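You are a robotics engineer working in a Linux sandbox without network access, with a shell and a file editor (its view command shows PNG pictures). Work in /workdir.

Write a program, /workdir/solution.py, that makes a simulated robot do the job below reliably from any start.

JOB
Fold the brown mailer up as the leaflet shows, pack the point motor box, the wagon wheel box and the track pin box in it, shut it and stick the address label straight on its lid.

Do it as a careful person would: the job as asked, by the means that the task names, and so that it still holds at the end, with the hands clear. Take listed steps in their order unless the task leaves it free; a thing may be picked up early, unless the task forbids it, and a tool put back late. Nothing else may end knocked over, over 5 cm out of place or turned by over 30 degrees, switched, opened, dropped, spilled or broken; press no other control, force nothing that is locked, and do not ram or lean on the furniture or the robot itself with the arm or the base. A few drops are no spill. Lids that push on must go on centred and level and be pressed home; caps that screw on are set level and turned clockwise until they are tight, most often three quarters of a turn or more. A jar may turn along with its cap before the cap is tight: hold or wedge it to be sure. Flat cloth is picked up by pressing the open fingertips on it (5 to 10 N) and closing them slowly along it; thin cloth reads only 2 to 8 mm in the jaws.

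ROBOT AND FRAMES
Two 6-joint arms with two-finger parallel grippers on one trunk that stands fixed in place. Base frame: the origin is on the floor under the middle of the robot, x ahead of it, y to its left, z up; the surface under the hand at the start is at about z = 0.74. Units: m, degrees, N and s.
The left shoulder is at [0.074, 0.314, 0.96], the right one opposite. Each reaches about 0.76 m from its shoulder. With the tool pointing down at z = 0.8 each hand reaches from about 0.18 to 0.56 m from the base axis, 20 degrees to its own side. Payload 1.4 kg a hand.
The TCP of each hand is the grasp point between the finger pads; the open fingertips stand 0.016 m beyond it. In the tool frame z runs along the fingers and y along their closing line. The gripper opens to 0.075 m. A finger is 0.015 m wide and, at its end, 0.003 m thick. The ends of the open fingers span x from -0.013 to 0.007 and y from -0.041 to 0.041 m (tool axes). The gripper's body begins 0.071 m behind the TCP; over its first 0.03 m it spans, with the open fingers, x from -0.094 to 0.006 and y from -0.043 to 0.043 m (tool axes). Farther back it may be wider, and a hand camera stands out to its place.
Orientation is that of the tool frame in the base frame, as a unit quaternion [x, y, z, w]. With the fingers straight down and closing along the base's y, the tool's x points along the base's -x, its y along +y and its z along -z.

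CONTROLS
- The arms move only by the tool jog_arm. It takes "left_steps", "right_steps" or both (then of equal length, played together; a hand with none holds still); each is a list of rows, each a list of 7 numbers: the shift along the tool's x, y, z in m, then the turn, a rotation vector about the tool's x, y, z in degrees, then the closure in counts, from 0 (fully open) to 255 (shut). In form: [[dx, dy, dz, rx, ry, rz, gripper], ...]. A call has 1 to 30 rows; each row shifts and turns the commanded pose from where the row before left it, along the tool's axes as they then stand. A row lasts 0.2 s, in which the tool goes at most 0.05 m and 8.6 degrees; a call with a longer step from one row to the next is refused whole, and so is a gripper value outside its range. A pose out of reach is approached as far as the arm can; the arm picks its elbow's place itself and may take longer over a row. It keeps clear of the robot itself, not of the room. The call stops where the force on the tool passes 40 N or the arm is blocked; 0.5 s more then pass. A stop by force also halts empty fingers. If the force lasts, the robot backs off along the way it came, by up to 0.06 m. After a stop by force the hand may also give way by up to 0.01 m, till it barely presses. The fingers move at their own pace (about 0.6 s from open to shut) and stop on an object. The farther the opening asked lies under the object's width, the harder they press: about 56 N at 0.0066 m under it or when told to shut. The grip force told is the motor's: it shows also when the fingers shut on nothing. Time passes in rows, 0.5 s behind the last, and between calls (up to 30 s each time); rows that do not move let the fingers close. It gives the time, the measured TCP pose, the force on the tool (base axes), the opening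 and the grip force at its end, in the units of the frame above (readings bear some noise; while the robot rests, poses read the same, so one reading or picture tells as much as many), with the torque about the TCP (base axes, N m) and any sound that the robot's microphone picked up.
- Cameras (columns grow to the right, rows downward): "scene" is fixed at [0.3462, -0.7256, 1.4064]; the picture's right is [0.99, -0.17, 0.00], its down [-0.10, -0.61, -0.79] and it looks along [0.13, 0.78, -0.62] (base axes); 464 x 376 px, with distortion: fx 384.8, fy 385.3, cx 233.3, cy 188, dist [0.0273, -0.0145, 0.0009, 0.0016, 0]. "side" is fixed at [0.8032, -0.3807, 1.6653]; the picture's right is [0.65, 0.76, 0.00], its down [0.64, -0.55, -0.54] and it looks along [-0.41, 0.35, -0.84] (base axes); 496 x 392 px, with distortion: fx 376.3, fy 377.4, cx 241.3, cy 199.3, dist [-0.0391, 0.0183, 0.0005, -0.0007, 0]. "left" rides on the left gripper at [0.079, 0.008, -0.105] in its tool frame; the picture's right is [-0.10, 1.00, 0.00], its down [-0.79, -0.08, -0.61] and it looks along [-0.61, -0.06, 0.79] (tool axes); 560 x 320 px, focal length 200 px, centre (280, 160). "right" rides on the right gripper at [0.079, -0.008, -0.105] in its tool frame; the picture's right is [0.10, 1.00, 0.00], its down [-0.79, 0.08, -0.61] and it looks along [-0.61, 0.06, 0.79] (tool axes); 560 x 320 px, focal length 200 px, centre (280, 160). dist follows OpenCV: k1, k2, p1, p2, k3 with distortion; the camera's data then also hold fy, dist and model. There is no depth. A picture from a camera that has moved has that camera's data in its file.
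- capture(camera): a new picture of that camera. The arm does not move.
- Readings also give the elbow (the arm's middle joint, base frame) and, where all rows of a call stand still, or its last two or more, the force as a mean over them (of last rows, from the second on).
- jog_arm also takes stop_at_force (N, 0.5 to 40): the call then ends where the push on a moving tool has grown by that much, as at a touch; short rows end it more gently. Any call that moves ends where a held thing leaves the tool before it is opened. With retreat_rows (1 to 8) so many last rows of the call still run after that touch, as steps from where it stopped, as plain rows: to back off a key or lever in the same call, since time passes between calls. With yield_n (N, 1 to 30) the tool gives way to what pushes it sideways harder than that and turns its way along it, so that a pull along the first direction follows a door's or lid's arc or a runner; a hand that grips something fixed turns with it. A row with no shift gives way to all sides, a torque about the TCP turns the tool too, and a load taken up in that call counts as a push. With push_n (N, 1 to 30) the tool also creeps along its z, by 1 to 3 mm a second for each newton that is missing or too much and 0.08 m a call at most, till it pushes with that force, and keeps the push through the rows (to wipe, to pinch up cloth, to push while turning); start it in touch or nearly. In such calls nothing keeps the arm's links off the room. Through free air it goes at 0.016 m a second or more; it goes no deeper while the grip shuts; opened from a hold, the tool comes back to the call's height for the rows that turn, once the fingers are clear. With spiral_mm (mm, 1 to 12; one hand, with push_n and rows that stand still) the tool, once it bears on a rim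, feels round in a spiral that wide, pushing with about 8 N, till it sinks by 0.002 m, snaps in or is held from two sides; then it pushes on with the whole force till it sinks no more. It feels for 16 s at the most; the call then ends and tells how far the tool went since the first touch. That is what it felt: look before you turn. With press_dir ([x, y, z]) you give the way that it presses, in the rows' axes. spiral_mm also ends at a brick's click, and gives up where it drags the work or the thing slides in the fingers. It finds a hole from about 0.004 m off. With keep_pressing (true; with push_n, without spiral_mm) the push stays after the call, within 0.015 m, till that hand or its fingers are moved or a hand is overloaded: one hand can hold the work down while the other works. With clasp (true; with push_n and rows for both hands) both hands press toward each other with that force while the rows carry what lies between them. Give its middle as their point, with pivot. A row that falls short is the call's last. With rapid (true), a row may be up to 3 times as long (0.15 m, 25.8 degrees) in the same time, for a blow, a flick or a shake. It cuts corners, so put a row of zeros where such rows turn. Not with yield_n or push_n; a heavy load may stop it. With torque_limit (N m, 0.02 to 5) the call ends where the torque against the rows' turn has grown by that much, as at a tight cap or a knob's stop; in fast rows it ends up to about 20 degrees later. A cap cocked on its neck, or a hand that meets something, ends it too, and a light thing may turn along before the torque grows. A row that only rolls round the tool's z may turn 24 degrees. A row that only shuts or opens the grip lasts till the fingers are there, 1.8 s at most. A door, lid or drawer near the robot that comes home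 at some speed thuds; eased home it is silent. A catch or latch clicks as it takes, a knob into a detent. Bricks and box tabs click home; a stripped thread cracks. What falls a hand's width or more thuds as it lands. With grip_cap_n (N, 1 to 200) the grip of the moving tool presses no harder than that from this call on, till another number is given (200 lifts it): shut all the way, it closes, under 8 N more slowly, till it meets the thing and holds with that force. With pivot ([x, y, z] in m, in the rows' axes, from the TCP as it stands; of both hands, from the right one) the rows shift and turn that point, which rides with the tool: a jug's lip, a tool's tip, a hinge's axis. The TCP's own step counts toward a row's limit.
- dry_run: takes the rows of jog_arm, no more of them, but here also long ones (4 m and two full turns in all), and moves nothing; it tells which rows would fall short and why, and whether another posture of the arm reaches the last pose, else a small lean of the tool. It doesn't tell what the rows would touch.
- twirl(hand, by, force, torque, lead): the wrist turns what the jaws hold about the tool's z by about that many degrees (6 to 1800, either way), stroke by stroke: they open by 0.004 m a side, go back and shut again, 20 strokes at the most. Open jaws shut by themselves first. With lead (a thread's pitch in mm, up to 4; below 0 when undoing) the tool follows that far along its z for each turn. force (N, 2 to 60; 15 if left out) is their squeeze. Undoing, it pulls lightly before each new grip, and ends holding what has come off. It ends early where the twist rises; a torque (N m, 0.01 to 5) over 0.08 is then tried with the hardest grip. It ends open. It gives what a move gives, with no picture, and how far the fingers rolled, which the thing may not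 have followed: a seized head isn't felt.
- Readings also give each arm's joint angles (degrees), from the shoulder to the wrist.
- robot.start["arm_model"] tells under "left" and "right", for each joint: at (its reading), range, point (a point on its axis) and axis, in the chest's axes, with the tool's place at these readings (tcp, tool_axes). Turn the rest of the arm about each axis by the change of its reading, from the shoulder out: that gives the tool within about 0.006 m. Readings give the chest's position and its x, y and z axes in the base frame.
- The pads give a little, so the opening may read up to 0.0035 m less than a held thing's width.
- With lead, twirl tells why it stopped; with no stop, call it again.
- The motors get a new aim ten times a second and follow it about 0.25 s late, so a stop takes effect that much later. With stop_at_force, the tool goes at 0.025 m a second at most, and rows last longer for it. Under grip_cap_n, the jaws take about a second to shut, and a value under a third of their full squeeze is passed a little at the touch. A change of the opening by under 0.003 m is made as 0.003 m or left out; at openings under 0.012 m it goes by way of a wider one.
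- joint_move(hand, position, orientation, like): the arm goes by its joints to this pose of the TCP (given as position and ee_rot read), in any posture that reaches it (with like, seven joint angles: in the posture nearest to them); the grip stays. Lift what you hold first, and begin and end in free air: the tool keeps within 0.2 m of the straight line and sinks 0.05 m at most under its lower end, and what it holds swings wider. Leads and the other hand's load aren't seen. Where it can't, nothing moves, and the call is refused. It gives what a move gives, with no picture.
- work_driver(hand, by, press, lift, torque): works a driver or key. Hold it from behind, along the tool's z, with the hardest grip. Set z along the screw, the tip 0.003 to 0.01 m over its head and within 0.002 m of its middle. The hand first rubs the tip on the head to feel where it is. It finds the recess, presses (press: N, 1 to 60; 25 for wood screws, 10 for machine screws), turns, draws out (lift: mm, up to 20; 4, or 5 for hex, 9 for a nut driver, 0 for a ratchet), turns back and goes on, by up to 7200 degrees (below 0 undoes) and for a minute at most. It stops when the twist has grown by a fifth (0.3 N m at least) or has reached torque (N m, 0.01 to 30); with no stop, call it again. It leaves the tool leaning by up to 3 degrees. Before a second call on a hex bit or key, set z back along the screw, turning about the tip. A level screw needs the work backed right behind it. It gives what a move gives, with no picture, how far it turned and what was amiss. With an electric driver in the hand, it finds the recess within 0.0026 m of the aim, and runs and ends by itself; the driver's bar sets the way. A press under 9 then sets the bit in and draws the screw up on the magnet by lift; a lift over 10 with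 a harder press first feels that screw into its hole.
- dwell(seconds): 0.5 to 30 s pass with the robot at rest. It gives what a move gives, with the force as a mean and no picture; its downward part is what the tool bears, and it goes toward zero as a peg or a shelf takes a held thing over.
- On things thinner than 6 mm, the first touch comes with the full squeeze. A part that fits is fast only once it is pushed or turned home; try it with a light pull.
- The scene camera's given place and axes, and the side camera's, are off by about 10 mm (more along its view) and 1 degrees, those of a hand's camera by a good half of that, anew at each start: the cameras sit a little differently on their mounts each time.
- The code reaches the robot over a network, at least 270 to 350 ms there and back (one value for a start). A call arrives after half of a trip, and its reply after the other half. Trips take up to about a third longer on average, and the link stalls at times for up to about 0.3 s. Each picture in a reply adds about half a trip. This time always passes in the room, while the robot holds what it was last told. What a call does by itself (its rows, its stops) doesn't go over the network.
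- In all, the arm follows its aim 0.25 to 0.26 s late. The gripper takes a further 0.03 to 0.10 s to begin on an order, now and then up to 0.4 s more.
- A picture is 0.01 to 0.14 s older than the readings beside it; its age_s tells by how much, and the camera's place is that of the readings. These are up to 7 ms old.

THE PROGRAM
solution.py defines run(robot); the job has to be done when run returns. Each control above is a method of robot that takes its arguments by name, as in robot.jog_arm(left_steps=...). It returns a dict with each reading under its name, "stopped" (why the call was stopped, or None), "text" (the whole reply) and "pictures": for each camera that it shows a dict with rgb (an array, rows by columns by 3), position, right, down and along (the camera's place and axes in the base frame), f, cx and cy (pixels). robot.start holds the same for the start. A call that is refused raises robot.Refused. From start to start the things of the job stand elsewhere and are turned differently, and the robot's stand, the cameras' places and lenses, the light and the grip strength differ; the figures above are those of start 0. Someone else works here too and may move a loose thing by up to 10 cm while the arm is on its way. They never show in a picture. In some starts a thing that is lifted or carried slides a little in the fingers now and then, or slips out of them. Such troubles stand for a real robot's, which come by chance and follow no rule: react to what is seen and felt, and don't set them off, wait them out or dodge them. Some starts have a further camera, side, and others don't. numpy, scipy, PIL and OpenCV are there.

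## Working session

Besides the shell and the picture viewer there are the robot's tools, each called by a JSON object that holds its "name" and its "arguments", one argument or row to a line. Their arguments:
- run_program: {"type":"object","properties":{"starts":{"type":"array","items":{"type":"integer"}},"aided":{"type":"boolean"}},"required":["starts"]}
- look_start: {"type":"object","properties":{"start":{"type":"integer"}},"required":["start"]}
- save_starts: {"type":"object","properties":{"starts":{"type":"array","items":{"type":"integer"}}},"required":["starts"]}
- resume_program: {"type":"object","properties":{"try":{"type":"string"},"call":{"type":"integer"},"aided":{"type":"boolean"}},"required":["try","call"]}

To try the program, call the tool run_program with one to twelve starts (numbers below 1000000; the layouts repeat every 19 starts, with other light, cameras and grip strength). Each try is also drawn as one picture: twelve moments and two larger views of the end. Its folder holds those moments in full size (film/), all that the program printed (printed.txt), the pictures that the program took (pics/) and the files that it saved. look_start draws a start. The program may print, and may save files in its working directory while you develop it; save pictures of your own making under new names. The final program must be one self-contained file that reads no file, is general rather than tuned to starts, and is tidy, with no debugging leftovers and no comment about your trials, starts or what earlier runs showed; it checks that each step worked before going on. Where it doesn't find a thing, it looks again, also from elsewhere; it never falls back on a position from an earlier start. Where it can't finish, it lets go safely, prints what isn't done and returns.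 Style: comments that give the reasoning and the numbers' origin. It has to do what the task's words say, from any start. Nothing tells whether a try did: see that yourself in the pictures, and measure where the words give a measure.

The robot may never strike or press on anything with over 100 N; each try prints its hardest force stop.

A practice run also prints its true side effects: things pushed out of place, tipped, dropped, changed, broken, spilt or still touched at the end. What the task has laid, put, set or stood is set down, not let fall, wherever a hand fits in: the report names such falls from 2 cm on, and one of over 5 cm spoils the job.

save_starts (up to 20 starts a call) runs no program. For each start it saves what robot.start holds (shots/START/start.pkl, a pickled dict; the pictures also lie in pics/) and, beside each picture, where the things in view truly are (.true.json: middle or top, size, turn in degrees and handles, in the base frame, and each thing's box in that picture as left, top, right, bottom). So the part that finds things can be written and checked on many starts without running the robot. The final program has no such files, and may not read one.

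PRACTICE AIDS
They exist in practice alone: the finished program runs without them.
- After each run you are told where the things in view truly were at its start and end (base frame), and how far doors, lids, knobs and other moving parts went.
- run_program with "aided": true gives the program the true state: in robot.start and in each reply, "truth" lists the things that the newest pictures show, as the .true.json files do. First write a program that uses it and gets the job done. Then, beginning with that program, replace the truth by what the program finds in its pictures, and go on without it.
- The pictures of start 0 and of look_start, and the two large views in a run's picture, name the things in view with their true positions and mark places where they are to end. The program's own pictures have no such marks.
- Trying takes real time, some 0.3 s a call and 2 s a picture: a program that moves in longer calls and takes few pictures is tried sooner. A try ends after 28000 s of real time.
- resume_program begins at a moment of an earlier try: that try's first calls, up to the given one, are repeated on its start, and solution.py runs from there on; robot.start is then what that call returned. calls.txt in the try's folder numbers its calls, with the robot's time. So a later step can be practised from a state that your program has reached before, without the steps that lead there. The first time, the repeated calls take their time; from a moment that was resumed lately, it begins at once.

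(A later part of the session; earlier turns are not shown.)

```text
truly, at the end (base frame, m): address label middle [0.485, -0.038, 0.814], turned -91.0 degrees; label feeder middle [0.57, -0.45, 0.777], turned -95.0 degrees; brown mailer right wall top middle [0.479, -0.104, 0.814], turned to 92.9 degrees (shut 90.0, open 0.0); brown mailer right outer wall middle [0.479, -0.107, 0.778], turned to 89.6 degrees (shut 90.0, open 0.0); brown mailer right inner wall middle [0.479, -0.1, 0.778], turned to 86.7 degrees (shut 90.0, open 0.0); brown mailer right lid wing middle [0.482, -0.096, 0.785], turned to 89.0 degrees (shut 90.0, open 0.0); brown mailer left wall top middle [0.485, 0.076, 0.814], turned to 92.7 degrees (shut 90.0, open 0.0); brown mailer left outer wall middle [0.485, 0.08, 0.778], turned to 89.6 degrees (shut 90.0, open 0.0); order board middle [0.633, 0.332, 0.743], turned 10.0 degrees; brown mailer left inner wall middle [0.485, 0.073, 0.778], turned to 86.9 degrees (shut 90.0, open 0.0); brown mailer left lid wing middle [0.487, 0.069, 0.785], turned to 89.0 degrees (shut 90.0, open 0.0); brown mailer front wall middle [0.425, -0.012, 0.778], turned to 89.4 degrees (shut 90.0, open 0.0); brown mailer tuck flap middle [0.428, -0.012, 0.777], turned to 88.1 degrees (shut 90.0, open 0.0); brown mailer lid middle [0.483, -0.014, 0.812], turned to 91.5 degrees (shut 90.0, open 0.0)
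truly, parts that move: brown mailer front wall turns from 90 (shut) to 0 (open) degrees: 0 at the start, 0 to 156.3 on the way, 89.4 at the end; brown mailer right front ear turns from 90 (shut) to 0 (open) degrees: -0 at the start, -53.2 to 160.7 on the way, 89.5 at the end; brown mailer right outer wall turns from 90 (shut) to 0 (open) degrees: -0 at the start, -0.1 to 90.3 on the way, 89.6 at the end; brown mailer right wall top turns from 90 (shut) to 0 (open) degrees: 0 at the start, -0.3 to 99.2 on the way, 92.9 at the end; brown mailer left front ear turns from 90 (shut) to 0 (open) degrees: -0 at the start, -32.6 to 161 on the way, 89.5 at the end; brown mailer right inner wall turns from 90 (shut) to 0 (open) degrees: 0 at the start, -0.4 to 110.6 on the way, 86.7 at the end; brown mailer right back ear turns from 90 (shut) to 0 (open) degrees: 0 at the start, 0 to 166 on the way, 89.5 at the end; brown mailer back wall turns from 90 (shut) to 0 (open) degrees: -0 at the start, -0 to 92.4 on the way, 90.9 at the end

start 61: the program ran to its end; ended at 1299 s after 883 calls; force stops 0; side effects: none; picture: runs/095_start61/film.png
truly, at the start (base frame, m): brown mailer middle [0.418, -0.017, 0.741], turned -97.0 degrees; point motor box middle [0.698, 0.307, 0.754], turned -145.0 degrees; brown mailer inside top [0.422, -0.017, 0.743], turned -97.0 degrees; wagon wheel box middle [0.651, 0.374, 0.754], turned -145.0 degrees; track pin box middle [0.604, 0.441, 0.754], turned -145.0 degrees; address label middle [0.53, -0.363, 0.815], turned -89.0 degrees; brown mailer right front ear middle [0.313, -0.12, 0.741], turned to -0.0 degrees (shut 90.0, open 0.0); brown mailer front wall middle [0.326, -0.005, 0.741], turned to 0.0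 degrees (shut 90.0, open 0.0); brown mailer right outer wall middle [0.402, -0.146, 0.741], turned to -0.0 degrees (shut 90.0, open 0.0); brown mailer right wall top middle [0.397, -0.185, 0.741], turned to 0.0 degrees (shut 90.0, open 0.0); brown mailer right inner wall middle [0.392, -0.224, 0.741], turned to 0.0 degrees (shut 90.0, open 0.0); brown mailer right back ear middle [0.494, -0.143, 0.741], turned to 0.0 degrees (shut 90.0, open 0.0); brown mailer back wall middle [0.51, -0.029, 0.741], turned to -0.0 degrees (shut 90.0, open 0.0); brown mailer left front ear middle [0.342, 0.109, 0.741], turned to -0.0 degrees (shut 90.0, open 0.0); brown mailer left outer wall middle [0.434, 0.112, 0.741], turned to -0.0 degrees (shut 90.0, open 0.0); brown mailer right lid wing middle [0.587, -0.149, 0.741], turned to 0.0 degrees (shut 90.0, open 0.0)
truly, at the end (base frame, m): address label middle [0.478, -0.04, 0.814], turned -92.0 degrees; label feeder middle [0.573, -0.362, 0.777], turned -89.0 degrees; brown mailer right wall top middle [0.476, -0.108, 0.814], turned to 94.7 degrees (shut 90.0, open 0.0); brown mailer right outer wall middle [0.476, -0.111, 0.778], turned to 89.7 degrees (shut 90.0, open 0.0); brown mailer right inner wall middle [0.476, -0.104, 0.778], turned to 84.7 degrees (shut 90.0, open 0.0); brown mailer left wall top middle [0.486, 0.072, 0.814], turned to 93.1 degrees (shut 90.0, open 0.0); brown mailer left outer wall middle [0.486, 0.076, 0.778], turned to 89.6 degrees (shut 90.0, open 0.0); brown mailer left inner wall middle [0.485, 0.069, 0.778], turned to 86.4 degrees (shut 90.0, open 0.0); brown mailer left lid wing middle [0.487, 0.065, 0.785], turned to 89.0 degrees (shut 90.0, open 0.0); order board middle [0.656, 0.373, 0.743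], turned -144.0 degrees; brown mailer front wall middle [0.424, -0.015, 0.778], turned to 89.4 degrees (shut 90.0, open 0.0); brown mailer tuck flap middle [0.427, -0.015, 0.777], turned to 88.2 degrees (shut 90.0, open 0.0); brown mailer lid middle [0.481, -0.018, 0.812], turned to 91.4 degrees (shut 90.0, open 0.0)
truly, parts that move: brown mailer right front ear turns from 90 (shut) to 0 (open) degrees: -0 at the start, -37 to 161.1 on the way, 89.5 at the end; brown mailer front wall turns from 90 (shut) to 0 (open) degrees: 0 at the start, 0 to 151.8 on the way, 89.4 at the end; brown mailer right outer wall turns from 90 (shut) to 0 (open) degrees: -0 at the start, -0.1 to 90.3 on the way, 89.7 at the end; brown mailer right wall top turns from 90 (shut) to 0 (open) degrees: 0 at the start, 0 to 99.4 on the way, 94.7 at the end; brown mailer right inner wall turns from 90 (shut) to 0 (open) degrees: 0 at the start, -0.1 to 107.2 on the way, 84.7 at the end; brown mailer right back ear turns from 90 (shut) to 0 (open) degrees: 0 at the start, 0 to 163.3 on the way, 89.5 at the end; brown mailer back wall turns from 90 (shut) to 0 (open) degrees: -0 at the start, -0.2 to 92.4 on the way, 91 at the end; brown mailer left front ear turns from 90 (shut) to 0 (open) degrees: -0 at the start, -37 to 160.9 on the way, 89.5 at the end

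start 62: the program ran to its end; ended at 543 s after 396 calls; force stops 0; side effects: none; picture: runs/095_start62/film.png
truly, at the start (base frame, m): brown mailer middle [0.361, -0.071, 0.741], turned -117.0 degrees; point motor box middle [0.461, 0.304, 0.754], turned 51.0 degrees; brown mailer inside top [0.365, -0.072, 0.743], turned -117.0 degrees; wagon wheel box middle [0.525, 0.252, 0.754], turned 51.0 degrees; track pin box middle [0.588, 0.2, 0.754], turned 51.0 degrees; address label middle [0.44, -0.477, 0.815], turned -58.0 degrees; label feeder middle [0.477, -0.454, 0.777], turned -58.0 degrees; brown mailer right inner wall middle [0.266, -0.257, 0.741], turned to 0.0 degrees (shut 90.0, open 0.0); brown mailer right wall top middle [0.284, -0.222, 0.741], turned to 0.0 degrees (shut 90.0, open 0.0); brown mailer right outer wall middle [0.302, -0.186, 0.741], turned to -0.0 degrees (shut 90.0, open 0.0); brown mailer right back ear middle [0.391, -0.215, 0.741], turned to 0.0 degrees (shut 90.0, open 0.0); brown mailer right lid wing middle [0.476, -0.252, 0.741], turned to 0.0 degrees (shut 90.0, open 0.0); brown mailer right front ear middle [0.227, -0.132, 0.741], turned to -0.0 degrees (shut 90.0, open 0.0); order board middle [0.523, 0.253, 0.743], turned 51.0 degrees; brown mailer back wall middle [0.444, -0.113, 0.741], turned to -0.0 degrees (shut 90.0, open 0.0)
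truly, at the end (base frame, m): brown mailer middle [0.295, -0.015, 0.765], turned -91.0 degrees; point motor box middle [0.462, 0.305, 0.754], turned 52.0 degrees; brown mailer inside top [0.3, -0.015, 0.765], turned -91.0 degrees; wagon wheel box middle [0.526, 0.254, 0.754], turned 52.0 degrees; track pin box middle [0.59, 0.203, 0.754], turned 52.0 degrees; address label middle [0.44, -0.477, 0.815], turned -58.0 degrees; brown mailer right back ear middle [0.38, -0.108, 0.767], turned to 88.2 degrees (shut 90.0, open 0.0); brown mailer right outer wall middle [0.292, -0.145, 0.765], turned to -0.0 degrees (shut 90.0, open 0.0); brown mailer back wall middle [0.384, -0.017, 0.742], turned to 24.5 degrees (shut 90.0, open 0.0); brown mailer right wall top middle [0.291, -0.184, 0.765], turned to -0.1 degrees (shut 90.0, open 0.0); brown mailer right lid wing middle [0.472, -0.128, 0.742], turned to -0.1 degrees (shut 90.0, open 0.0); brown mailer right inner wall middle [0.29, -0.224, 0.765], turned to -0.4 degrees (shut 90.0, open 0.0); brown mailer lid middle [0.475, -0.019, 0.742], turned to -0.5 degrees (shut 90.0, open 0.0); brown mailer right front ear middle [0.209, -0.128, 0.803], turned to 0.3 degrees (shut 90.0, open 0.0); brown mailer left back ear middle [0.384, 0.072, 0.767], turned to 91.6 degrees (shut 90.0, open 0.0); brown mailer front wall middle [0.211, -0.012, 0.804], turned to 0.9 degrees (shut 90.0, open 0.0)
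truly, parts that move: brown mailer right inner wall turns from 90 (shut) to 0 (open) degrees: 0 at the start, -0.7 to 0 on the way, -0.4 at the end; brown mailer right wall top turns from 90 (shut) to 0 (open) degrees: 0 at the start, -0.1 to 0.6 on the way, -0.1 at the end; brown mailer right outer wall turns from 90 (shut) to 0 (open) degrees: -0 at the start, -0.8 to 0.6 on the way, -0 at the end; brown mailer right back ear turns from 90 (shut) to 0 (open) degrees: 0 at the start, 0 to 164.6 on the way, 88.2 at the end; brown mailer right lid wing turns from 90 (shut) to 0 (open) degrees: 0 at the start, -0.1 to 0.1 on the way, -0.1 at the end; brown mailer right front ear turns from 90 (shut) to 0 (open) degrees: -0 at the start, -0 to 0.3 on the way, 0.3 at the end; brown mailer back wall turns from 90 (shut) to 0 (open) degrees: -0 at the start, -0 to 64.2 on the way, 24.5 at the end; brown mailer lid turns from 90 (shut) to 0 (open) degrees: -0 at the start, -0.8 to 0.5 on the way, -0.5 at the end

start 64: the program ran to its end; ended at 1312 s after 907 calls; force stops 0; side effects: none; picture: runs/095_start64/film.png
truly, at the start (base frame, m): brown mailer middle [0.294, 0.077, 0.741], turned -78.0 degrees; point motor box middle [0.357, 0.486, 0.754], turned 73.0 degrees; brown mailer inside top [0.298, 0.078, 0.743], turned -78.0 degrees; wagon wheel box middle [0.435, 0.462, 0.754], turned 73.0 degrees; track pin box middle [0.513, 0.438, 0.754], turned 73.0 degrees; address label middle [0.438, -0.267, 0.815], turned -120.0 degrees; brown mailer front wall middle [0.203, 0.058, 0.741], turned to 0.0 degrees (shut 90.0, open 0.0); brown mailer right front ear middle [0.228, -0.055, 0.741], turned to -0.0 degrees (shut 90.0, open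 0.0); brown mailer right outer wall middle [0.321, -0.05, 0.741], turned to -0.0 degrees (shut 90.0, open 0.0); brown mailer left inner wall middle [0.25, 0.282, 0.741], turned to 0.0 degrees (shut 90.0, open 0.0); brown mailer back wall middle [0.385, 0.097, 0.741], turned to -0.0 degrees (shut 90.0, open 0.0); brown mailer right wall top middle [0.329, -0.089, 0.741], turned to 0.0 degrees (shut 90.0, open 0.0); brown mailer left wall top middle [0.258, 0.243, 0.741], turned to 0.0 degrees (shut 90.0, open 0.0); brown mailer right back ear middle [0.407, -0.016, 0.741], turned to 0.0 degrees (shut 90.0, open 0.0); brown mailer left front ear middle [0.18, 0.171, 0.741], turned to -0.0 degrees (shut 90.0, open 0.0); brown mailer left outer wall middle [0.267, 0.204, 0.741], turned to -0.0 degrees (shut 90.0, open 0.0)
truly, at the end (base frame, m): address label middle [0.457, -0.035, 0.814], turned -97.0 degrees; order board middle [0.434, 0.463, 0.743], turned 73.0 degrees; brown mailer left wall top middle [0.474, 0.075, 0.814], turned to 93.2 degrees (shut 90.0, open 0.0); brown mailer left outer wall middle [0.474, 0.079, 0.778], turned to 89.6 degrees (shut 90.0, open 0.0); brown mailer left inner wall middle [0.473, 0.072, 0.778], turned to 86.4 degrees (shut 90.0, open 0.0); brown mailer left lid wing middle [0.475, 0.067, 0.785], turned to 89.0 degrees (shut 90.0, open 0.0); label feeder middle [0.475, -0.288, 0.777], turned -120.0 degrees; brown mailer front wall middle [0.406, -0.007, 0.778], turned to 89.4 degrees (shut 90.0, open 0.0); brown mailer tuck flap middle [0.409, -0.007, 0.777], turned to 88.2 degrees (shut 90.0, open 0.0); brown mailer lid middle [0.463, -0.014, 0.812], turned to 91.4 degrees (shut 90.0, open 0.0)
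truly, parts that move: brown mailer front wall turns from 90 (shut) to 0 (open) degrees: 0 at the start, 0 to 157.1 on the way, 89.4 at the end; brown mailer right front ear turns from 90 (shut) to 0 (open) degrees: -0 at the start, -55.4 to 161 on the way, 89.5 at the end; brown mailer right outer wall turns from 90 (shut) to 0 (open) degrees: -0 at the start, -1 to 90.3 on the way, 89.7 at the end; brown mailer left inner wall turns from 90 (shut) to 0 (open) degrees: 0 at the start, -0.6 to 110.2 on the way, 86.4 at the end; brown mailer back wall turns from 90 (shut) to 0 (open) degrees: -0 at the start, -0 to 92.4 on the way, 91 at the end; brown mailer right wall top turns from 90 (shut) to 0 (open) degrees: 0 at the start, -1.2 to 99.1 on the way, 94.4 at the end; brown mailer left wall top turns from 90 (shut) to 0 (open) degrees: 0 at the start, -0.5 to 98.9 on the way, 93.2 at the end; brown mailer right back ear turns from 90 (shut) to 0 (open) degrees: 0 at the start, 0 to 165 on the way, 89.5 at the end

start 65: the program ran to its end; ended at 1277 s after 851 calls; force stops 4, the hardest at 48 N; side effects: none; picture: runs/095_start65/film.png
truly, at the start (base frame, m): brown mailer middle [0.436, 0.028, 0.741], turned -93.0 degrees; point motor box middle [0.53, 0.508, 0.754], turned -21.0 degrees; brown mailer inside top [0.44, 0.028, 0.743], turned -93.0 degrees; wagon wheel box middle [0.501, 0.432, 0.754], turned -21.0 degrees; track pin box middle [0.472, 0.355, 0.754], turned -21.0 degrees; address label middle [0.488, -0.339, 0.815], turned -86.0 degrees; label feeder middle [0.531, -0.336, 0.777], turned -86.0 degrees; brown mailer right inner wall middle [0.426, -0.181, 0.741], turned to 0.0 degrees (shut 90.0, open 0.0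); brown mailer right wall top middle [0.428, -0.141, 0.741], turned to 0.0 degrees (shut 90.0, open 0.0); brown mailer right front ear middle [0.339, -0.083, 0.741], turned to -0.0 degrees (shut 90.0, open 0.0); brown mailer right outer wall middle [0.43, -0.102, 0.741], turned to -0.0 degrees (shut 90.0, open 0.0); order board middle [0.502, 0.434, 0.743], turned -21.0 degrees; brown mailer right back ear middle [0.522, -0.091, 0.741], turned to 0.0 degrees (shut 90.0, open 0.0)
truly, at the end (base frame, m): brown mailer middle [0.324, 0.164, 0.777], turned -117.0 degrees; point motor box middle [0.53, 0.508, 0.754], turned -21.0 degrees; brown mailer inside top [0.327, 0.162, 0.776], turned -117.0 degrees; wagon wheel box middle [0.501, 0.432, 0.754], turned -21.0 degrees; track pin box middle [0.472, 0.355, 0.754], turned -21.0 degrees; address label middle [0.488, -0.339, 0.815], turned -86.0 degrees; brown mailer left front ear middle [0.362, 0.249, 0.83], turned to 82.4 degrees (shut 90.0, open 0.0); brown mailer left wall top middle [0.415, 0.302, 0.798], turned to 9.8 degrees (shut 90.0, open 0.0); brown mailer left inner wall middle [0.428, 0.281, 0.825], turned to 83.3 degrees (shut 90.0, open 0.0); brown mailer left outer wall middle [0.39, 0.273, 0.787], turned to 21.0 degrees (shut 90.0, open 0.0); label feeder middle [0.531, -0.336, 0.777], turned -86.0 degrees; brown mailer front wall middle [0.3, 0.176, 0.844], turned to 81.1 degrees (shut 90.0, open 0.0); order board middle [0.502, 0.434, 0.743], turned -21.0 degrees; brown mailer left back ear middle [0.435, 0.207, 0.767], turned to 90.2 degrees (shut 90.0, open 0.0); brown mailer right front ear middle [0.277, 0.084, 0.831], turned to 85.2 degrees (shut 90.0, open 0.0); brown mailer right inner wall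 middle [0.228, -0.022, 0.778], turned to 0.0 degrees (shut 90.0, open 0.0)
truly, parts that move: brown mailer right inner wall turns from 90 (shut) to 0 (open) degrees: 0 at the start, -0.1 to 0.1 on the way, 0 at the end; brown mailer right wall top turns from 90 (shut) to 0 (open) degrees: 0 at the start, 0 to 1 on the way, 0.4 at the end; brown mailer right front ear turns from 90 (shut) to 0 (open) degrees: -0 at the start, -75.7 to 160.8 on the way, 85.2 at the end; brown mailer right outer wall turns from 90 (shut) to 0 (open) degrees: -0 at the start, -0.4 to 5.4 on the way, -0 at the end; brown mailer right back ear turns from 90 (shut) to 0 (open) degrees: 0 at the start, 0 to 166.2 on the way, 85.3 at the end; brown mailer left inner wall turns from 90 (shut) to 0 (open) degrees: 0 at the start, -0.3 to 146 on the way, 83.3 at the end; brown mailer left wall top turns from 90 (shut) to 0 (open) degrees: 0 at the start, -8.8 to 65.3 on the way, 9.8 at the end; brown mailer left front ear turns from 90 (shut) to 0 (open) degrees: -0 at the start, -75.7 to 161 on the way, 82.4 at the end

start 67: the program ran to its end; ended at 1274 s after 865 calls; force stops 0; side effects: none; picture: runs/095_start67/film.png
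truly, at the start (base frame, m): brown mailer middle [0.404, -0.066, 0.741], turned -109.0 degrees; point motor box middle [0.59, 0.319, 0.754], turned 55.0 degrees; brown mailer inside top [0.408, -0.067, 0.743], turned -109.0 degrees; wagon wheel box middle [0.656, 0.272, 0.754], turned 55.0 degrees; track pin box middle [0.723, 0.224, 0.754], turned 55.0 degrees; address label middle [0.527, -0.417, 0.815], turned -69.0 degrees; brown mailer front wall middle [0.316, -0.036, 0.741], turned to 0.0 degrees (shut 90.0, open 0.0); brown mailer right front ear middle [0.281, -0.146, 0.741], turned to -0.0 degrees (shut 90.0, open 0.0); brown mailer right outer wall middle [0.363, -0.189, 0.741], turned to -0.0 degrees (shut 90.0, open 0.0); brown mailer right wall top middle [0.35, -0.227, 0.741], turned to 0.0 degrees (shut 90.0, open 0.0); brown mailer left front ear middle [0.354, 0.073, 0.741], turned to -0.0 degrees (shut 90.0, open 0.0); brown mailer back wall middle [0.492, -0.096, 0.741], turned to -0.0 degrees (shut 90.0, open 0.0); brown mailer right back ear middle [0.454, -0.204, 0.741], turned to 0.0 degrees (shut 90.0, open 0.0); brown mailer right inner wall middle [0.337, -0.264, 0.741], turned to 0.0 degrees (shut 90.0, open 0.0); brown mailer left outer wall middle [0.446, 0.057, 0.741], turned to -0.0 degrees (shut 90.0, open 0.0); brown mailer left wall top middle [0.459, 0.095, 0.741], turned to 0.0 degrees (shut 90.0, open 0.0)
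truly, at the end (base frame, m): address label middle [0.478, -0.032, 0.814], turned -93.0 degrees; label feeder middle [0.568, -0.401, 0.777], turned -69.0 degrees; brown mailer right wall top middle [0.471, -0.101, 0.814], turned to 92.7 degrees (shut 90.0, open 0.0); brown mailer right outer wall middle [0.471, -0.105, 0.778], turned to 89.6 degrees (shut 90.0, open 0.0); brown mailer right inner wall middle [0.471, -0.098, 0.778], turned to 86.8 degrees (shut 90.0, open 0.0); brown mailer left wall top middle [0.48, 0.079, 0.814], turned to 94.3 degrees (shut 90.0, open 0.0); brown mailer left outer wall middle [0.481, 0.082, 0.778], turned to 89.6 degrees (shut 90.0, open 0.0); brown mailer left inner wall middle [0.48, 0.075, 0.778], turned to 85.2 degrees (shut 90.0, open 0.0); brown mailer left lid wing middle [0.482, 0.071, 0.785], turned to 89.2 degrees (shut 90.0, open 0.0); order board middle [0.659, 0.273, 0.743], turned 55.0 degrees; brown mailer front wall middle [0.419, -0.008, 0.778], turned to 89.4 degrees (shut 90.0, open 0.0); brown mailer lid middle [0.476, -0.011, 0.812], turned to 91.5 degrees (shut 90.0, open 0.0)
truly, parts that move: brown mailer front wall turns from 90 (shut) to 0 (open) degrees: 0 at the start, 0 to 159.5 on the way, 89.4 at the end; brown mailer right front ear turns from 90 (shut) to 0 (open) degrees: -0 at the start, -63 to 161.5 on the way, 89.5 at the end; brown mailer right outer wall turns from 90 (shut) to 0 (open) degrees: -0 at the start, -0.1 to 90.3 on the way, 89.6 at the end; brown mailer right wall top turns from 90 (shut) to 0 (open) degrees: 0 at the start, -0.2 to 98.9 on the way, 92.7 at the end; brown mailer left front ear turns from 90 (shut) to 0 (open) degrees: -0 at the start, -63 to 159.8 on the way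, 89.5 at the end; brown mailer back wall turns from 90 (shut) to 0 (open) degrees: -0 at the start, -0.1 to 92.4 on the way, 90.9 at the end; brown mailer right back ear turns from 90 (shut) to 0 (open) degrees: 0 at the start, 0 to 165.3 on the way, 89.5 at the end; brown mailer right inner wall turns from 90 (shut) to 0 (open) degrees: 0 at the start, -0.3 to 110.7 on the way, 86.8 at the end

start 72: the program ran to its end; ended at 1149 s after 803 calls; force stops 0; side effects: none; picture: runs/095_start72/film.png
truly, at the start (base frame, m): brown mailer middle [0.261, -0.016, 0.741], turned -83.0 degrees; point motor box middle [0.244, 0.361, 0.754], turned 97.0 degrees; brown mailer inside top [0.265, -0.015, 0.743], turned -83.0 degrees; wagon wheel box middle [0.325, 0.37, 0.754], turned 97.0 degrees; track pin box middle [0.407, 0.38, 0.754], turned 97.0 degrees; address label middle [0.364, -0.367, 0.815], turned -69.0 degrees; brown mailer back wall middle [0.353, -0.004, 0.741], turned to -0.0 degrees (shut 90.0, open 0.0); order board middle [0.323, 0.37, 0.743], turned 97.0 degrees; brown mailer left inner wall middle [0.235, 0.192, 0.741], turned to 0.0 degrees (shut 90.0, open 0.0); brown mailer front wall middle [0.169, -0.027, 0.741], turned to 0.0 degrees (shut 90.0, open 0.0); brown mailer right outer wall middle [0.277, -0.145, 0.741], turned to -0.0 degrees (shut 90.0, open 0.0); brown mailer right back ear middle [0.366, -0.119, 0.741], turned to 0.0 degrees (shut 90.0, open 0.0); brown mailer left wall top middle [0.24, 0.153, 0.741], turned to 0.0 degrees (shut 90.0, open 0.0); brown mailer left outer wall middle [0.245, 0.113, 0.741], turned to -0.0 degrees (shut 90.0, open 0.0); brown mailer right front ear middle [0.184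, -0.141, 0.741], turned to -0.0 degrees (shut 90.0, open 0.0); brown mailer left back ear middle [0.337, 0.11, 0.741], turned to 0.0 degrees (shut 90.0, open 0.0)
truly, at the end (base frame, m): brown mailer middle [0.448, 0.007, 0.741], turned -8.0 degrees; point motor box middle [0.456, 0.018, 0.751], turned 82.0 degrees; brown mailer inside top [0.449, 0.011, 0.743], turned -8.0 degrees; wagon wheel box middle [0.453, 0.024, 0.768], turned 82.0 degrees; track pin box middle [0.454, 0.031, 0.784], turned 82.0 degrees; address label middle [0.364, -0.367, 0.815], turned -69.0 degrees; label feeder middle [0.404, -0.351, 0.777], turned -69.0 degrees; order board middle [0.323, 0.371, 0.743], turned 97.0 degrees; brown mailer left lid wing middle [0.355, 0.057, 0.869], turned to 49.9 degrees (shut 90.0, open 0.0); brown mailer lid middle [0.456, 0.063, 0.869], turned to -0.0 degrees (shut 90.0, open 0.0); brown mailer tuck flap middle [0.452, 0.032, 0.917], turned to 102.6 degrees (shut 90.0, open 0.0); brown mailer left wall top middle [0.359, 0.02, 0.814], turned to 93.7 degrees (shut 90.0, open 0.0); brown mailer back wall middle [0.456, 0.063, 0.778], turned to 89.8 degrees (shut 90.0, open 0.0); brown mailer front wall middle [0.44, -0.049, 0.778], turned to 90.6 degrees (shut 90.0, open 0.0); brown mailer left outer wall middle [0.356, 0.02, 0.778], turned to 89.6 degrees (shut 90.0, open 0.0); brown mailer left inner wall middle [0.363, 0.019, 0.778], turned to 85.7 degrees (shut 90.0, open 0.0)
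truly, parts that move: brown mailer back wall turns from 90 (shut) to 0 (open) degrees: -0 at the start, -0 to 92.4 on the way, 89.8 at the end; brown mailer left inner wall turns from 90 (shut) to 0 (open) degrees: 0 at the start, 0 to 109.8 on the way, 85.7 at the end; brown mailer front wall turns from 90 (shut) to 0 (open) degrees: 0 at the start, 0 to 155.2 on the way, 90.6 at the end; brown mailer right outer wall turns from 90 (shut) to 0 (open) degrees: -0 at the start, -0.1 to 90.3 on the way, 89.7 at the end; brown mailer right back ear turns from 90 (shut) to 0 (open) degrees: 0 at the start, 0 to 163.9 on the way, 89.5 at the end; brown mailer left wall top turns from 90 (shut) to 0 (open) degrees: 0 at the start, 0 to 99.1 on the way, 93.7 at the end; brown mailer left outer wall turns from 90 (shut) to 0 (open) degrees: -0 at the start, -0.1 to 90.3 on the way, 89.6 at the end; brown mailer right front ear turns from 90 (shut) to 0 (open) degrees: -0 at the start, -49.9 to 161.4 on the way, 89.5 at the end

start 73: the program ran to its end; ended at 1332 s after 940 calls; force stops 1, the hardest at 40 N; side effects: none; picture: runs/095_start73/film.png
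truly, at the start (base frame, m): brown mailer middle [0.25, 0.027, 0.741], turned -73.0 degrees; point motor box middle [0.386, 0.494, 0.754], turned -22.0 degrees; brown mailer inside top [0.254, 0.028, 0.743], turned -73.0 degrees; wagon wheel box middle [0.355, 0.419, 0.754], turned -22.0 degrees; track pin box middle [0.324, 0.343, 0.754], turned -22.0 degrees; address label middle [0.4, -0.355, 0.815], turned -96.0 degrees; brown mailer right outer wall middle [0.288, -0.097, 0.741], turned to -0.0 degrees (shut 90.0, open 0.0); brown mailer back wall middle [0.34, 0.054, 0.741], turned to -0.0 degrees (shut 90.0, open 0.0); brown mailer right back ear middle [0.371, -0.057, 0.741], turned to 0.0 degrees (shut 90.0, open 0.0); brown mailer front wall middle [0.162, 0.001, 0.741], turned to 0.0 degrees (shut 90.0, open 0.0); brown mailer right front ear middle [0.196, -0.109, 0.741], turned to -0.0 degrees (shut 90.0, open 0.0); brown mailer right wall top middle [0.299, -0.135, 0.741], turned to 0.0 degrees (shut 90.0, open 0.0); brown mailer left inner wall middle [0.19, 0.227, 0.741], turned to 0.0 degrees (shut 90.0, open 0.0); brown mailer left wall top middle [0.201, 0.19, 0.741], turned to 0.0 degrees (shut 90.0, open 0.0); brown mailer right inner wall middle [0.311, -0.173, 0.741], turned to 0.0 degrees (shut 90.0, open 0.0); brown mailer left back ear middle [0.305, 0.164, 0.741], turned to 0.0 degrees (shut 90.0, open 0.0)
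truly, at the end (base frame, m): address label middle [0.471, -0.033, 0.814], turned -95.0 degrees; label feeder middle [0.443, -0.36, 0.777], turned -96.0 degrees; order board middle [0.357, 0.421, 0.743], turned -22.0 degrees; brown mailer right wall top middle [0.464, -0.101, 0.814], turned to 93.1 degrees (shut 90.0, open 0.0); brown mailer right outer wall middle [0.463, -0.104, 0.778], turned to 89.6 degrees (shut 90.0, open 0.0); brown mailer right inner wall middle [0.464, -0.097, 0.778], turned to 86.4 degrees (shut 90.0, open 0.0); brown mailer right lid wing middle [0.466, -0.093, 0.785], turned to 89.2 degrees (shut 90.0, open 0.0); brown mailer left wall top middle [0.475, 0.079, 0.814], turned to 94.0 degrees (shut 90.0, open 0.0); brown mailer left outer wall middle [0.476, 0.082, 0.778], turned to 89.6 degrees (shut 90.0, open 0.0); brown mailer left inner wall middle [0.475, 0.075, 0.778], turned to 85.4 degrees (shut 90.0, open 0.0); brown mailer left lid wing middle [0.477, 0.071, 0.785], turned to 89.2 degrees (shut 90.0, open 0.0); brown mailer lid middle [0.47, -0.011, 0.812], turned to 91.4 degrees (shut 90.0, open 0.0); brown mailer front wall middle [0.413, -0.007, 0.778], turned to 89.4 degrees (shut 90.0, open 0.0)
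truly, parts that move: brown mailer right outer wall turns from 90 (shut) to 0 (open) degrees: -0 at the start, -0.3 to 90.3 on the way, 89.6 at the end; brown mailer back wall turns from 90 (shut) to 0 (open) degrees: -0 at the start, -0 to 92.4 on the way, 91 at the end; brown mailer right back ear turns from 90 (shut) to 0 (open) degrees: 0 at the start, 0 to 166 on the way, 89.5 at the end; brown mailer front wall turns from 90 (shut) to 0 (open) degrees: 0 at the start, 0 to 162.4 on the way, 89.4 at the end; brown mailer right front ear turns from 90 (shut) to 0 (open) degrees: -0 at the start, -75.5 to 160.7 on the way, 89.5 at the end; brown mailer right wall top turns from 90 (shut) to 0 (open) degrees: 0 at the start, -0.8 to 99.1 on the way, 93.1 at the end; brown mailer left inner wall turns from 90 (shut) to 0 (open) degrees: 0 at the start, -1.2 to 103.4 on the way, 85.4 at the end; brown mailer left wall top turns from 90 (shut) to 0 (open) degrees: 0 at the start, -1.2 to 95.9 on the way, 94 at the end

start 74: the program ran to its end; ended at 1357 s after 971 calls; force stops 1, the hardest at 40 N; side effects: none; picture: runs/095_start74/film.png
truly, at the start (base frame, m): brown mailer middle [0.442, -0.122, 0.741], turned -106.0 degrees; point motor box middle [0.484, 0.228, 0.754], turned 111.0 degrees; brown mailer inside top [0.446, -0.123, 0.743], turned -106.0 degrees; wagon wheel box middle [0.56, 0.258, 0.754], turned 111.0 degrees; track pin box middle [0.636, 0.288, 0.754], turned 111.0 degrees; address label middle [0.525, -0.422, 0.815], turned -117.0 degrees; brown mailer right front ear middle [0.322, -0.207, 0.741], turned to -0.0 degrees (shut 90.0, open 0.0); brown mailer front wall middle [0.353, -0.096, 0.741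], turned to 0.0 degrees (shut 90.0, open 0.0); brown mailer right outer wall middle [0.406, -0.247, 0.741], turned to -0.0 degrees (shut 90.0, open 0.0); brown mailer right wall top middle [0.395, -0.285, 0.741], turned to 0.0 degrees (shut 90.0, open 0.0); brown mailer left front ear middle [0.385, 0.014, 0.741], turned to -0.0 degrees (shut 90.0, open 0.0); brown mailer right inner wall middle [0.384, -0.323, 0.741], turned to 0.0 degrees (shut 90.0, open 0.0); brown mailer right back ear middle [0.498, -0.258, 0.741], turned to 0.0 degrees (shut 90.0, open 0.0); brown mailer left outer wall middle [0.477, 0.003, 0.741], turned to -0.0 degrees (shut 90.0, open 0.0); brown mailer back wall middle [0.531, -0.147, 0.741], turned to -0.0 degrees (shut 90.0, open 0.0); brown mailer left wall top middle [0.488, 0.042, 0.741], turned to 0.0 degrees (shut 90.0, open 0.0)
truly, at the end (base frame, m): address label middle [0.48, -0.029, 0.814], turned -96.0 degrees; order board middle [0.56, 0.258, 0.743], turned 111.0 degrees; brown mailer left wall top middle [0.493, 0.081, 0.814], turned to 94.7 degrees (shut 90.0, open 0.0); brown mailer left outer wall middle [0.493, 0.084, 0.778], turned to 89.7 degrees (shut 90.0, open 0.0); brown mailer left inner wall middle [0.492, 0.077, 0.778], turned to 84.8 degrees (shut 90.0, open 0.0); brown mailer left lid wing middle [0.494, 0.073, 0.785], turned to 89.2 degrees (shut 90.0, open 0.0); label feeder middle [0.563, -0.442, 0.777], turned -117.0 degrees; brown mailer front wall middle [0.425, -0.001, 0.778], turned to 89.4 degrees (shut 90.0, open 0.0); brown mailer tuck flap middle [0.428, -0.002, 0.777], turned to 88.2 degrees (shut 90.0, open 0.0); brown mailer lid middle [0.481, -0.009, 0.812], turned to 91.4 degrees (shut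 90.0, open 0.0)
truly, parts that move: brown mailer right front ear turns from 90 (shut) to 0 (open) degrees: -0 at the start, -42.1 to 161.5 on the way, 89.5 at the end; brown mailer front wall turns from 90 (shut) to 0 (open) degrees: 0 at the start, 0 to 153.2 on the way, 89.4 at the end; brown mailer right outer wall turns from 90 (shut) to 0 (open) degrees: -0 at the start, -0.1 to 90.3 on the way, 89.6 at the end; brown mailer right wall top turns from 90 (shut) to 0 (open) degrees: 0 at the start, -0.8 to 99.5 on the way, 93 at the end; brown mailer left front ear turns from 90 (shut) to 0 (open) degrees: -0 at the start, -42.1 to 160.3 on the way, 89.5 at the end; brown mailer right inner wall turns from 90 (shut) to 0 (open) degrees: 0 at the start, -0.8 to 110.9 on the way, 86.8 at the end; brown mailer right back ear turns from 90 (shut) to 0 (open) degrees: 0 at the start, 0 to 166.5 on the way, 89.5 at the end; brown mailer left outer wall turns from 90 (shut) to 0 (open) degrees: -0 at the start, -1.1 to 90.2 on the way, 89.7 at the end
```

```bash
cd /workdir; cat ov; ./ov 095 '*' 7 | cut -c1-210
```

```text
#!/bin/bash
# ov RUN : overview
for d in /workdir/runs/$(printf %03d $((10#$1)))_start${2:-*}; do echo "== $(basename $d): $(grep '^CHECK' $d/log.txt | awk '{printf "%s:%s ",$2,$3}') $(grep '^CHECK' $d/log.txt | tail -1 | awk '{print $4}')"; grep -E '!!|^lib\.|Error|LAG|LOST|crack|thud|passed its|blocked|  label ' $d/log.txt | sed 's/\. / /g; s/  */ /g' | cut -c1-130 | uniq | head -${3:-9}; done
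== 095_start57: cal:39 ears:173 back:279 front:381 twisted:443 left:493 tray:550 motor:596 wheel:630 pin:668 wings:692 tuck:716 shut:768 stuck:834  1701s
 label 0 [-0.9 -1.5 0 0 -0 -0.2]
== 095_start58: cal:35 ears:210 back:331 front:436 twisted:504 left:561 tray:614 motor:667 wheel:709 pin:750 wings:773 tuck:810 shut:863 stuck:934  1803s
 STOP 154 stopped in row 1 (right hand): the force on the tool passed its limit at 40 N (the readings are from after the
 !! folding the right back ear panel: the move was stopped: stopped in row 1 (right hand): the force on the tool passed its limit 
 !! rolling the right side wall in: the move was stopped: right hand out of reach, approached as far as the arm can
 STOP 775 stopped in row 22 (right hand): the arm was blocked; the commanded pose is now the measured one
 !! creasing the tuck flap: the right arm was stopped on its way: stopped in row 22 (right hand): the arm was blocked; the command
 STOP 778 stopped in row 17 (right hand): the arm was blocked; the commanded pose is now the measured one
 label 0 [ 2.4 -2.1 0 0 0 0.9]
== 095_start59: cal:39 ears:217 back:313 front:416 twisted:476 left:548 tray:606 motor:655 wheel:693 pin:763 wings:787 tuck:809 shut:944 stuck:1015  1898s
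 STOP 111 stopped in row 1 (left hand): the force on the tool passed its limit at 40 N (the readings are from after the 
 !! folding the left back ear panel: the move was stopped: stopped in row 1 (left hand): the force on the tool passed its limit at
 NOTE 709 heard thud
 !! packing the track pin box: the left arm was stopped on its way: stopped in row 9 (left hand): the held thing left the tool; th
[838] look LOST {'lid': 56, 'tuck': 59}
 !! shutting the lid: the mailer is not to be seen in the shape expected
 STOP 844 stopped in row 14 (right hand): the arm was blocked; the commanded pose is now the measured one
== 095_start60: cal:43 ears:204 back:319 front:430 twisted:488 left:559 tray:621 motor:677 wheel:725 pin:764 wings:789 tuck:812 shut:861 stuck:925  1711s
 label 0 [ 1.9 -3.8 0 0 -0 0.8]
== 095_start61: cal:43 ears:189 back:308 front:399 twisted:470 left:525 tray:579 motor:628 wheel:668 pin:719 wings:744 tuck:766 shut:814 stuck:883  1728s
 LAG 191 right [12 8 1 2 -3 0.] [-3 -0 0.] [27 71 29 80 87 18.]
 !! folding the front panel: the left hand finds no free way to [306 34 774.]
 !! packing the track pin box: it does not stay where it was seen
 label 0 [-2.6 -2.8 0 0 -0 1.1]
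== 095_start62: cal:35 ears:203  368s
 LAG 205 right [29 13 -4 4 -8 0.] [-3 -2 -1.] [25 69 37 74 83 21.]
 LAG 224 right [17 9 -8 2 -5 0.] [-4 -1 -1.] [24 66 47 77 81 20.]
 LAG 244 right [25 8 -3 2 -7 -0.] [-4 -2 -0.] [23 67 43 76 83 20.]
 LAG 346 right [20 11 -3 3 -6 0.] [-3 -0 -0.] [26 65 41 76 83 22.]
[350] approach LOST {}
 !! raising the back wall: the mailer is not to be seen in the shape expected
 LAG 357 right [-46 -1 7 1 6 1.] [ 1 -0 -0.] [27 61 52 78 81 22.]
== 095_start64: cal:35 ears:172 back:259 front:355 twisted:412 left:461 tray:519 motor:570 wheel:638 pin:707 wings:733 tuck:753 shut:842 stuck:907  1800s
 LAG 473 right [-10 0 6 -1 0 -1.] [ 0 0 -0.] [-63 0 105 77 71 -90.]
 NOTE 586 heard thud
 !! packing the wagon wheel box: the left arm was stopped on its way: stopped in row 11 (left hand): the held thing left the tool;
 NOTE 655 heard thud
 !! packing the track pin box: the left arm was stopped on its way: stopped in row 9 (left hand): the held thing left the tool; th
 !! shutting the lid: the flap's tip does not get inside the front wall
 label 0 [-4.7 0 0 0 -0 0.4]
== 095_start65: cal:43 ears:234 back:332 front:447 twisted:531 left:803  1766s
 !! folding the front panel: the left hand finds no free way to [268 472 966.]
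 !! turning the left front ear in: the left hand has shut to 0 mm, not on what it should hold
 STOP 609 stopped in row 4 (left hand): the force on the tool passed its limit at 41 N (the readings are from after the 
 !! rolling the left side wall in: the move was stopped: stopped in row 4 (left hand): the force on the tool passed its limit at 4
 STOP 625 stopped in row 4 (left hand): the force on the tool passed its limit at 46 N (the readings are from after the 
 !! rolling the left side wall in: the move was stopped: stopped in row 4 (left hand): the force on the tool passed its limit at 4
 STOP 641 stopped in row 4 (left hand): the force on the tool passed its limit at 48 N (the readings are from after the 
== 095_start67: cal:43 ears:195 back:298 front:400 twisted:460 left:514 tray:571 motor:622 wheel:661 pin:702 wings:728 tuck:751 shut:800 stuck:865  1771s
 label 0 [ 1.7 -0.6 0 0 -0 0.4]
== 095_start72: cal:35 ears:189 back:286 front:393 twisted:451 left:509 tray:560 motor:616 wheel:651 pin:689 wings:715 tuck:733  1467s
 LAG 780 left [ 13 -13 11 -4 -3 -1.] [ 0 1 13.] [34 48 61 53 83 33.]
[784] approach LOST {'Rinner': 85, 'lid': 21, 'Rwing': 51, 'Lwing': 50, 'tuck': 172}
 !! shutting the lid: the mailer is not to be seen in the shape expected
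[791] check LOST {'lid': 0, 'Rwing': 50, 'Lwing': 50, 'tuck': 103}
 !! shutting the lid: the mailer is not to be seen in the shape expected
[795] check LOST {'lid': 0, 'Lwing': 50, 'tuck': 103}
 !! shutting the lid: the mailer is not to be seen in the shape expected
== 095_start73: cal:35 ears:191 back:332 front:443 twisted:502 left:550 tray:606 motor:658 wheel:739 pin:777 wings:798 tuck:819 shut:878 stuck:940  1851s
 STOP 140 stopped in row 1 (right hand): the force on the tool passed its limit at 40 N (the readings are from after the
 !! folding the right back ear panel: the move was stopped: stopped in row 1 (right hand): the force on the tool passed its limit 
 !! rolling the right side wall in: the move was stopped: right hand out of reach, approached as far as the arm can
 label 0 [ 1.3 -2.6 0 0 -0 -0.4]
== 095_start74: cal:43 ears:201 back:342 front:446 twisted:515 left:570 tray:637 motor:688 wheel:725 pin:762 wings:817 tuck:840 shut:900 stuck:971  1821s
 STOP 381 stopped in row 2 (right hand): the force on the tool passed its limit at 40 N (the readings are from after the
 !! folding the front panel: the move was stopped: stopped in row 2 (right hand): the force on the tool passed its limit at 40 N (
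 !! turning the wings in: the right hand cannot reach [ 540 -163 914.], by 17 mm
 label 0 [ 0.9 1.1 0 0 -0 1.7]
```

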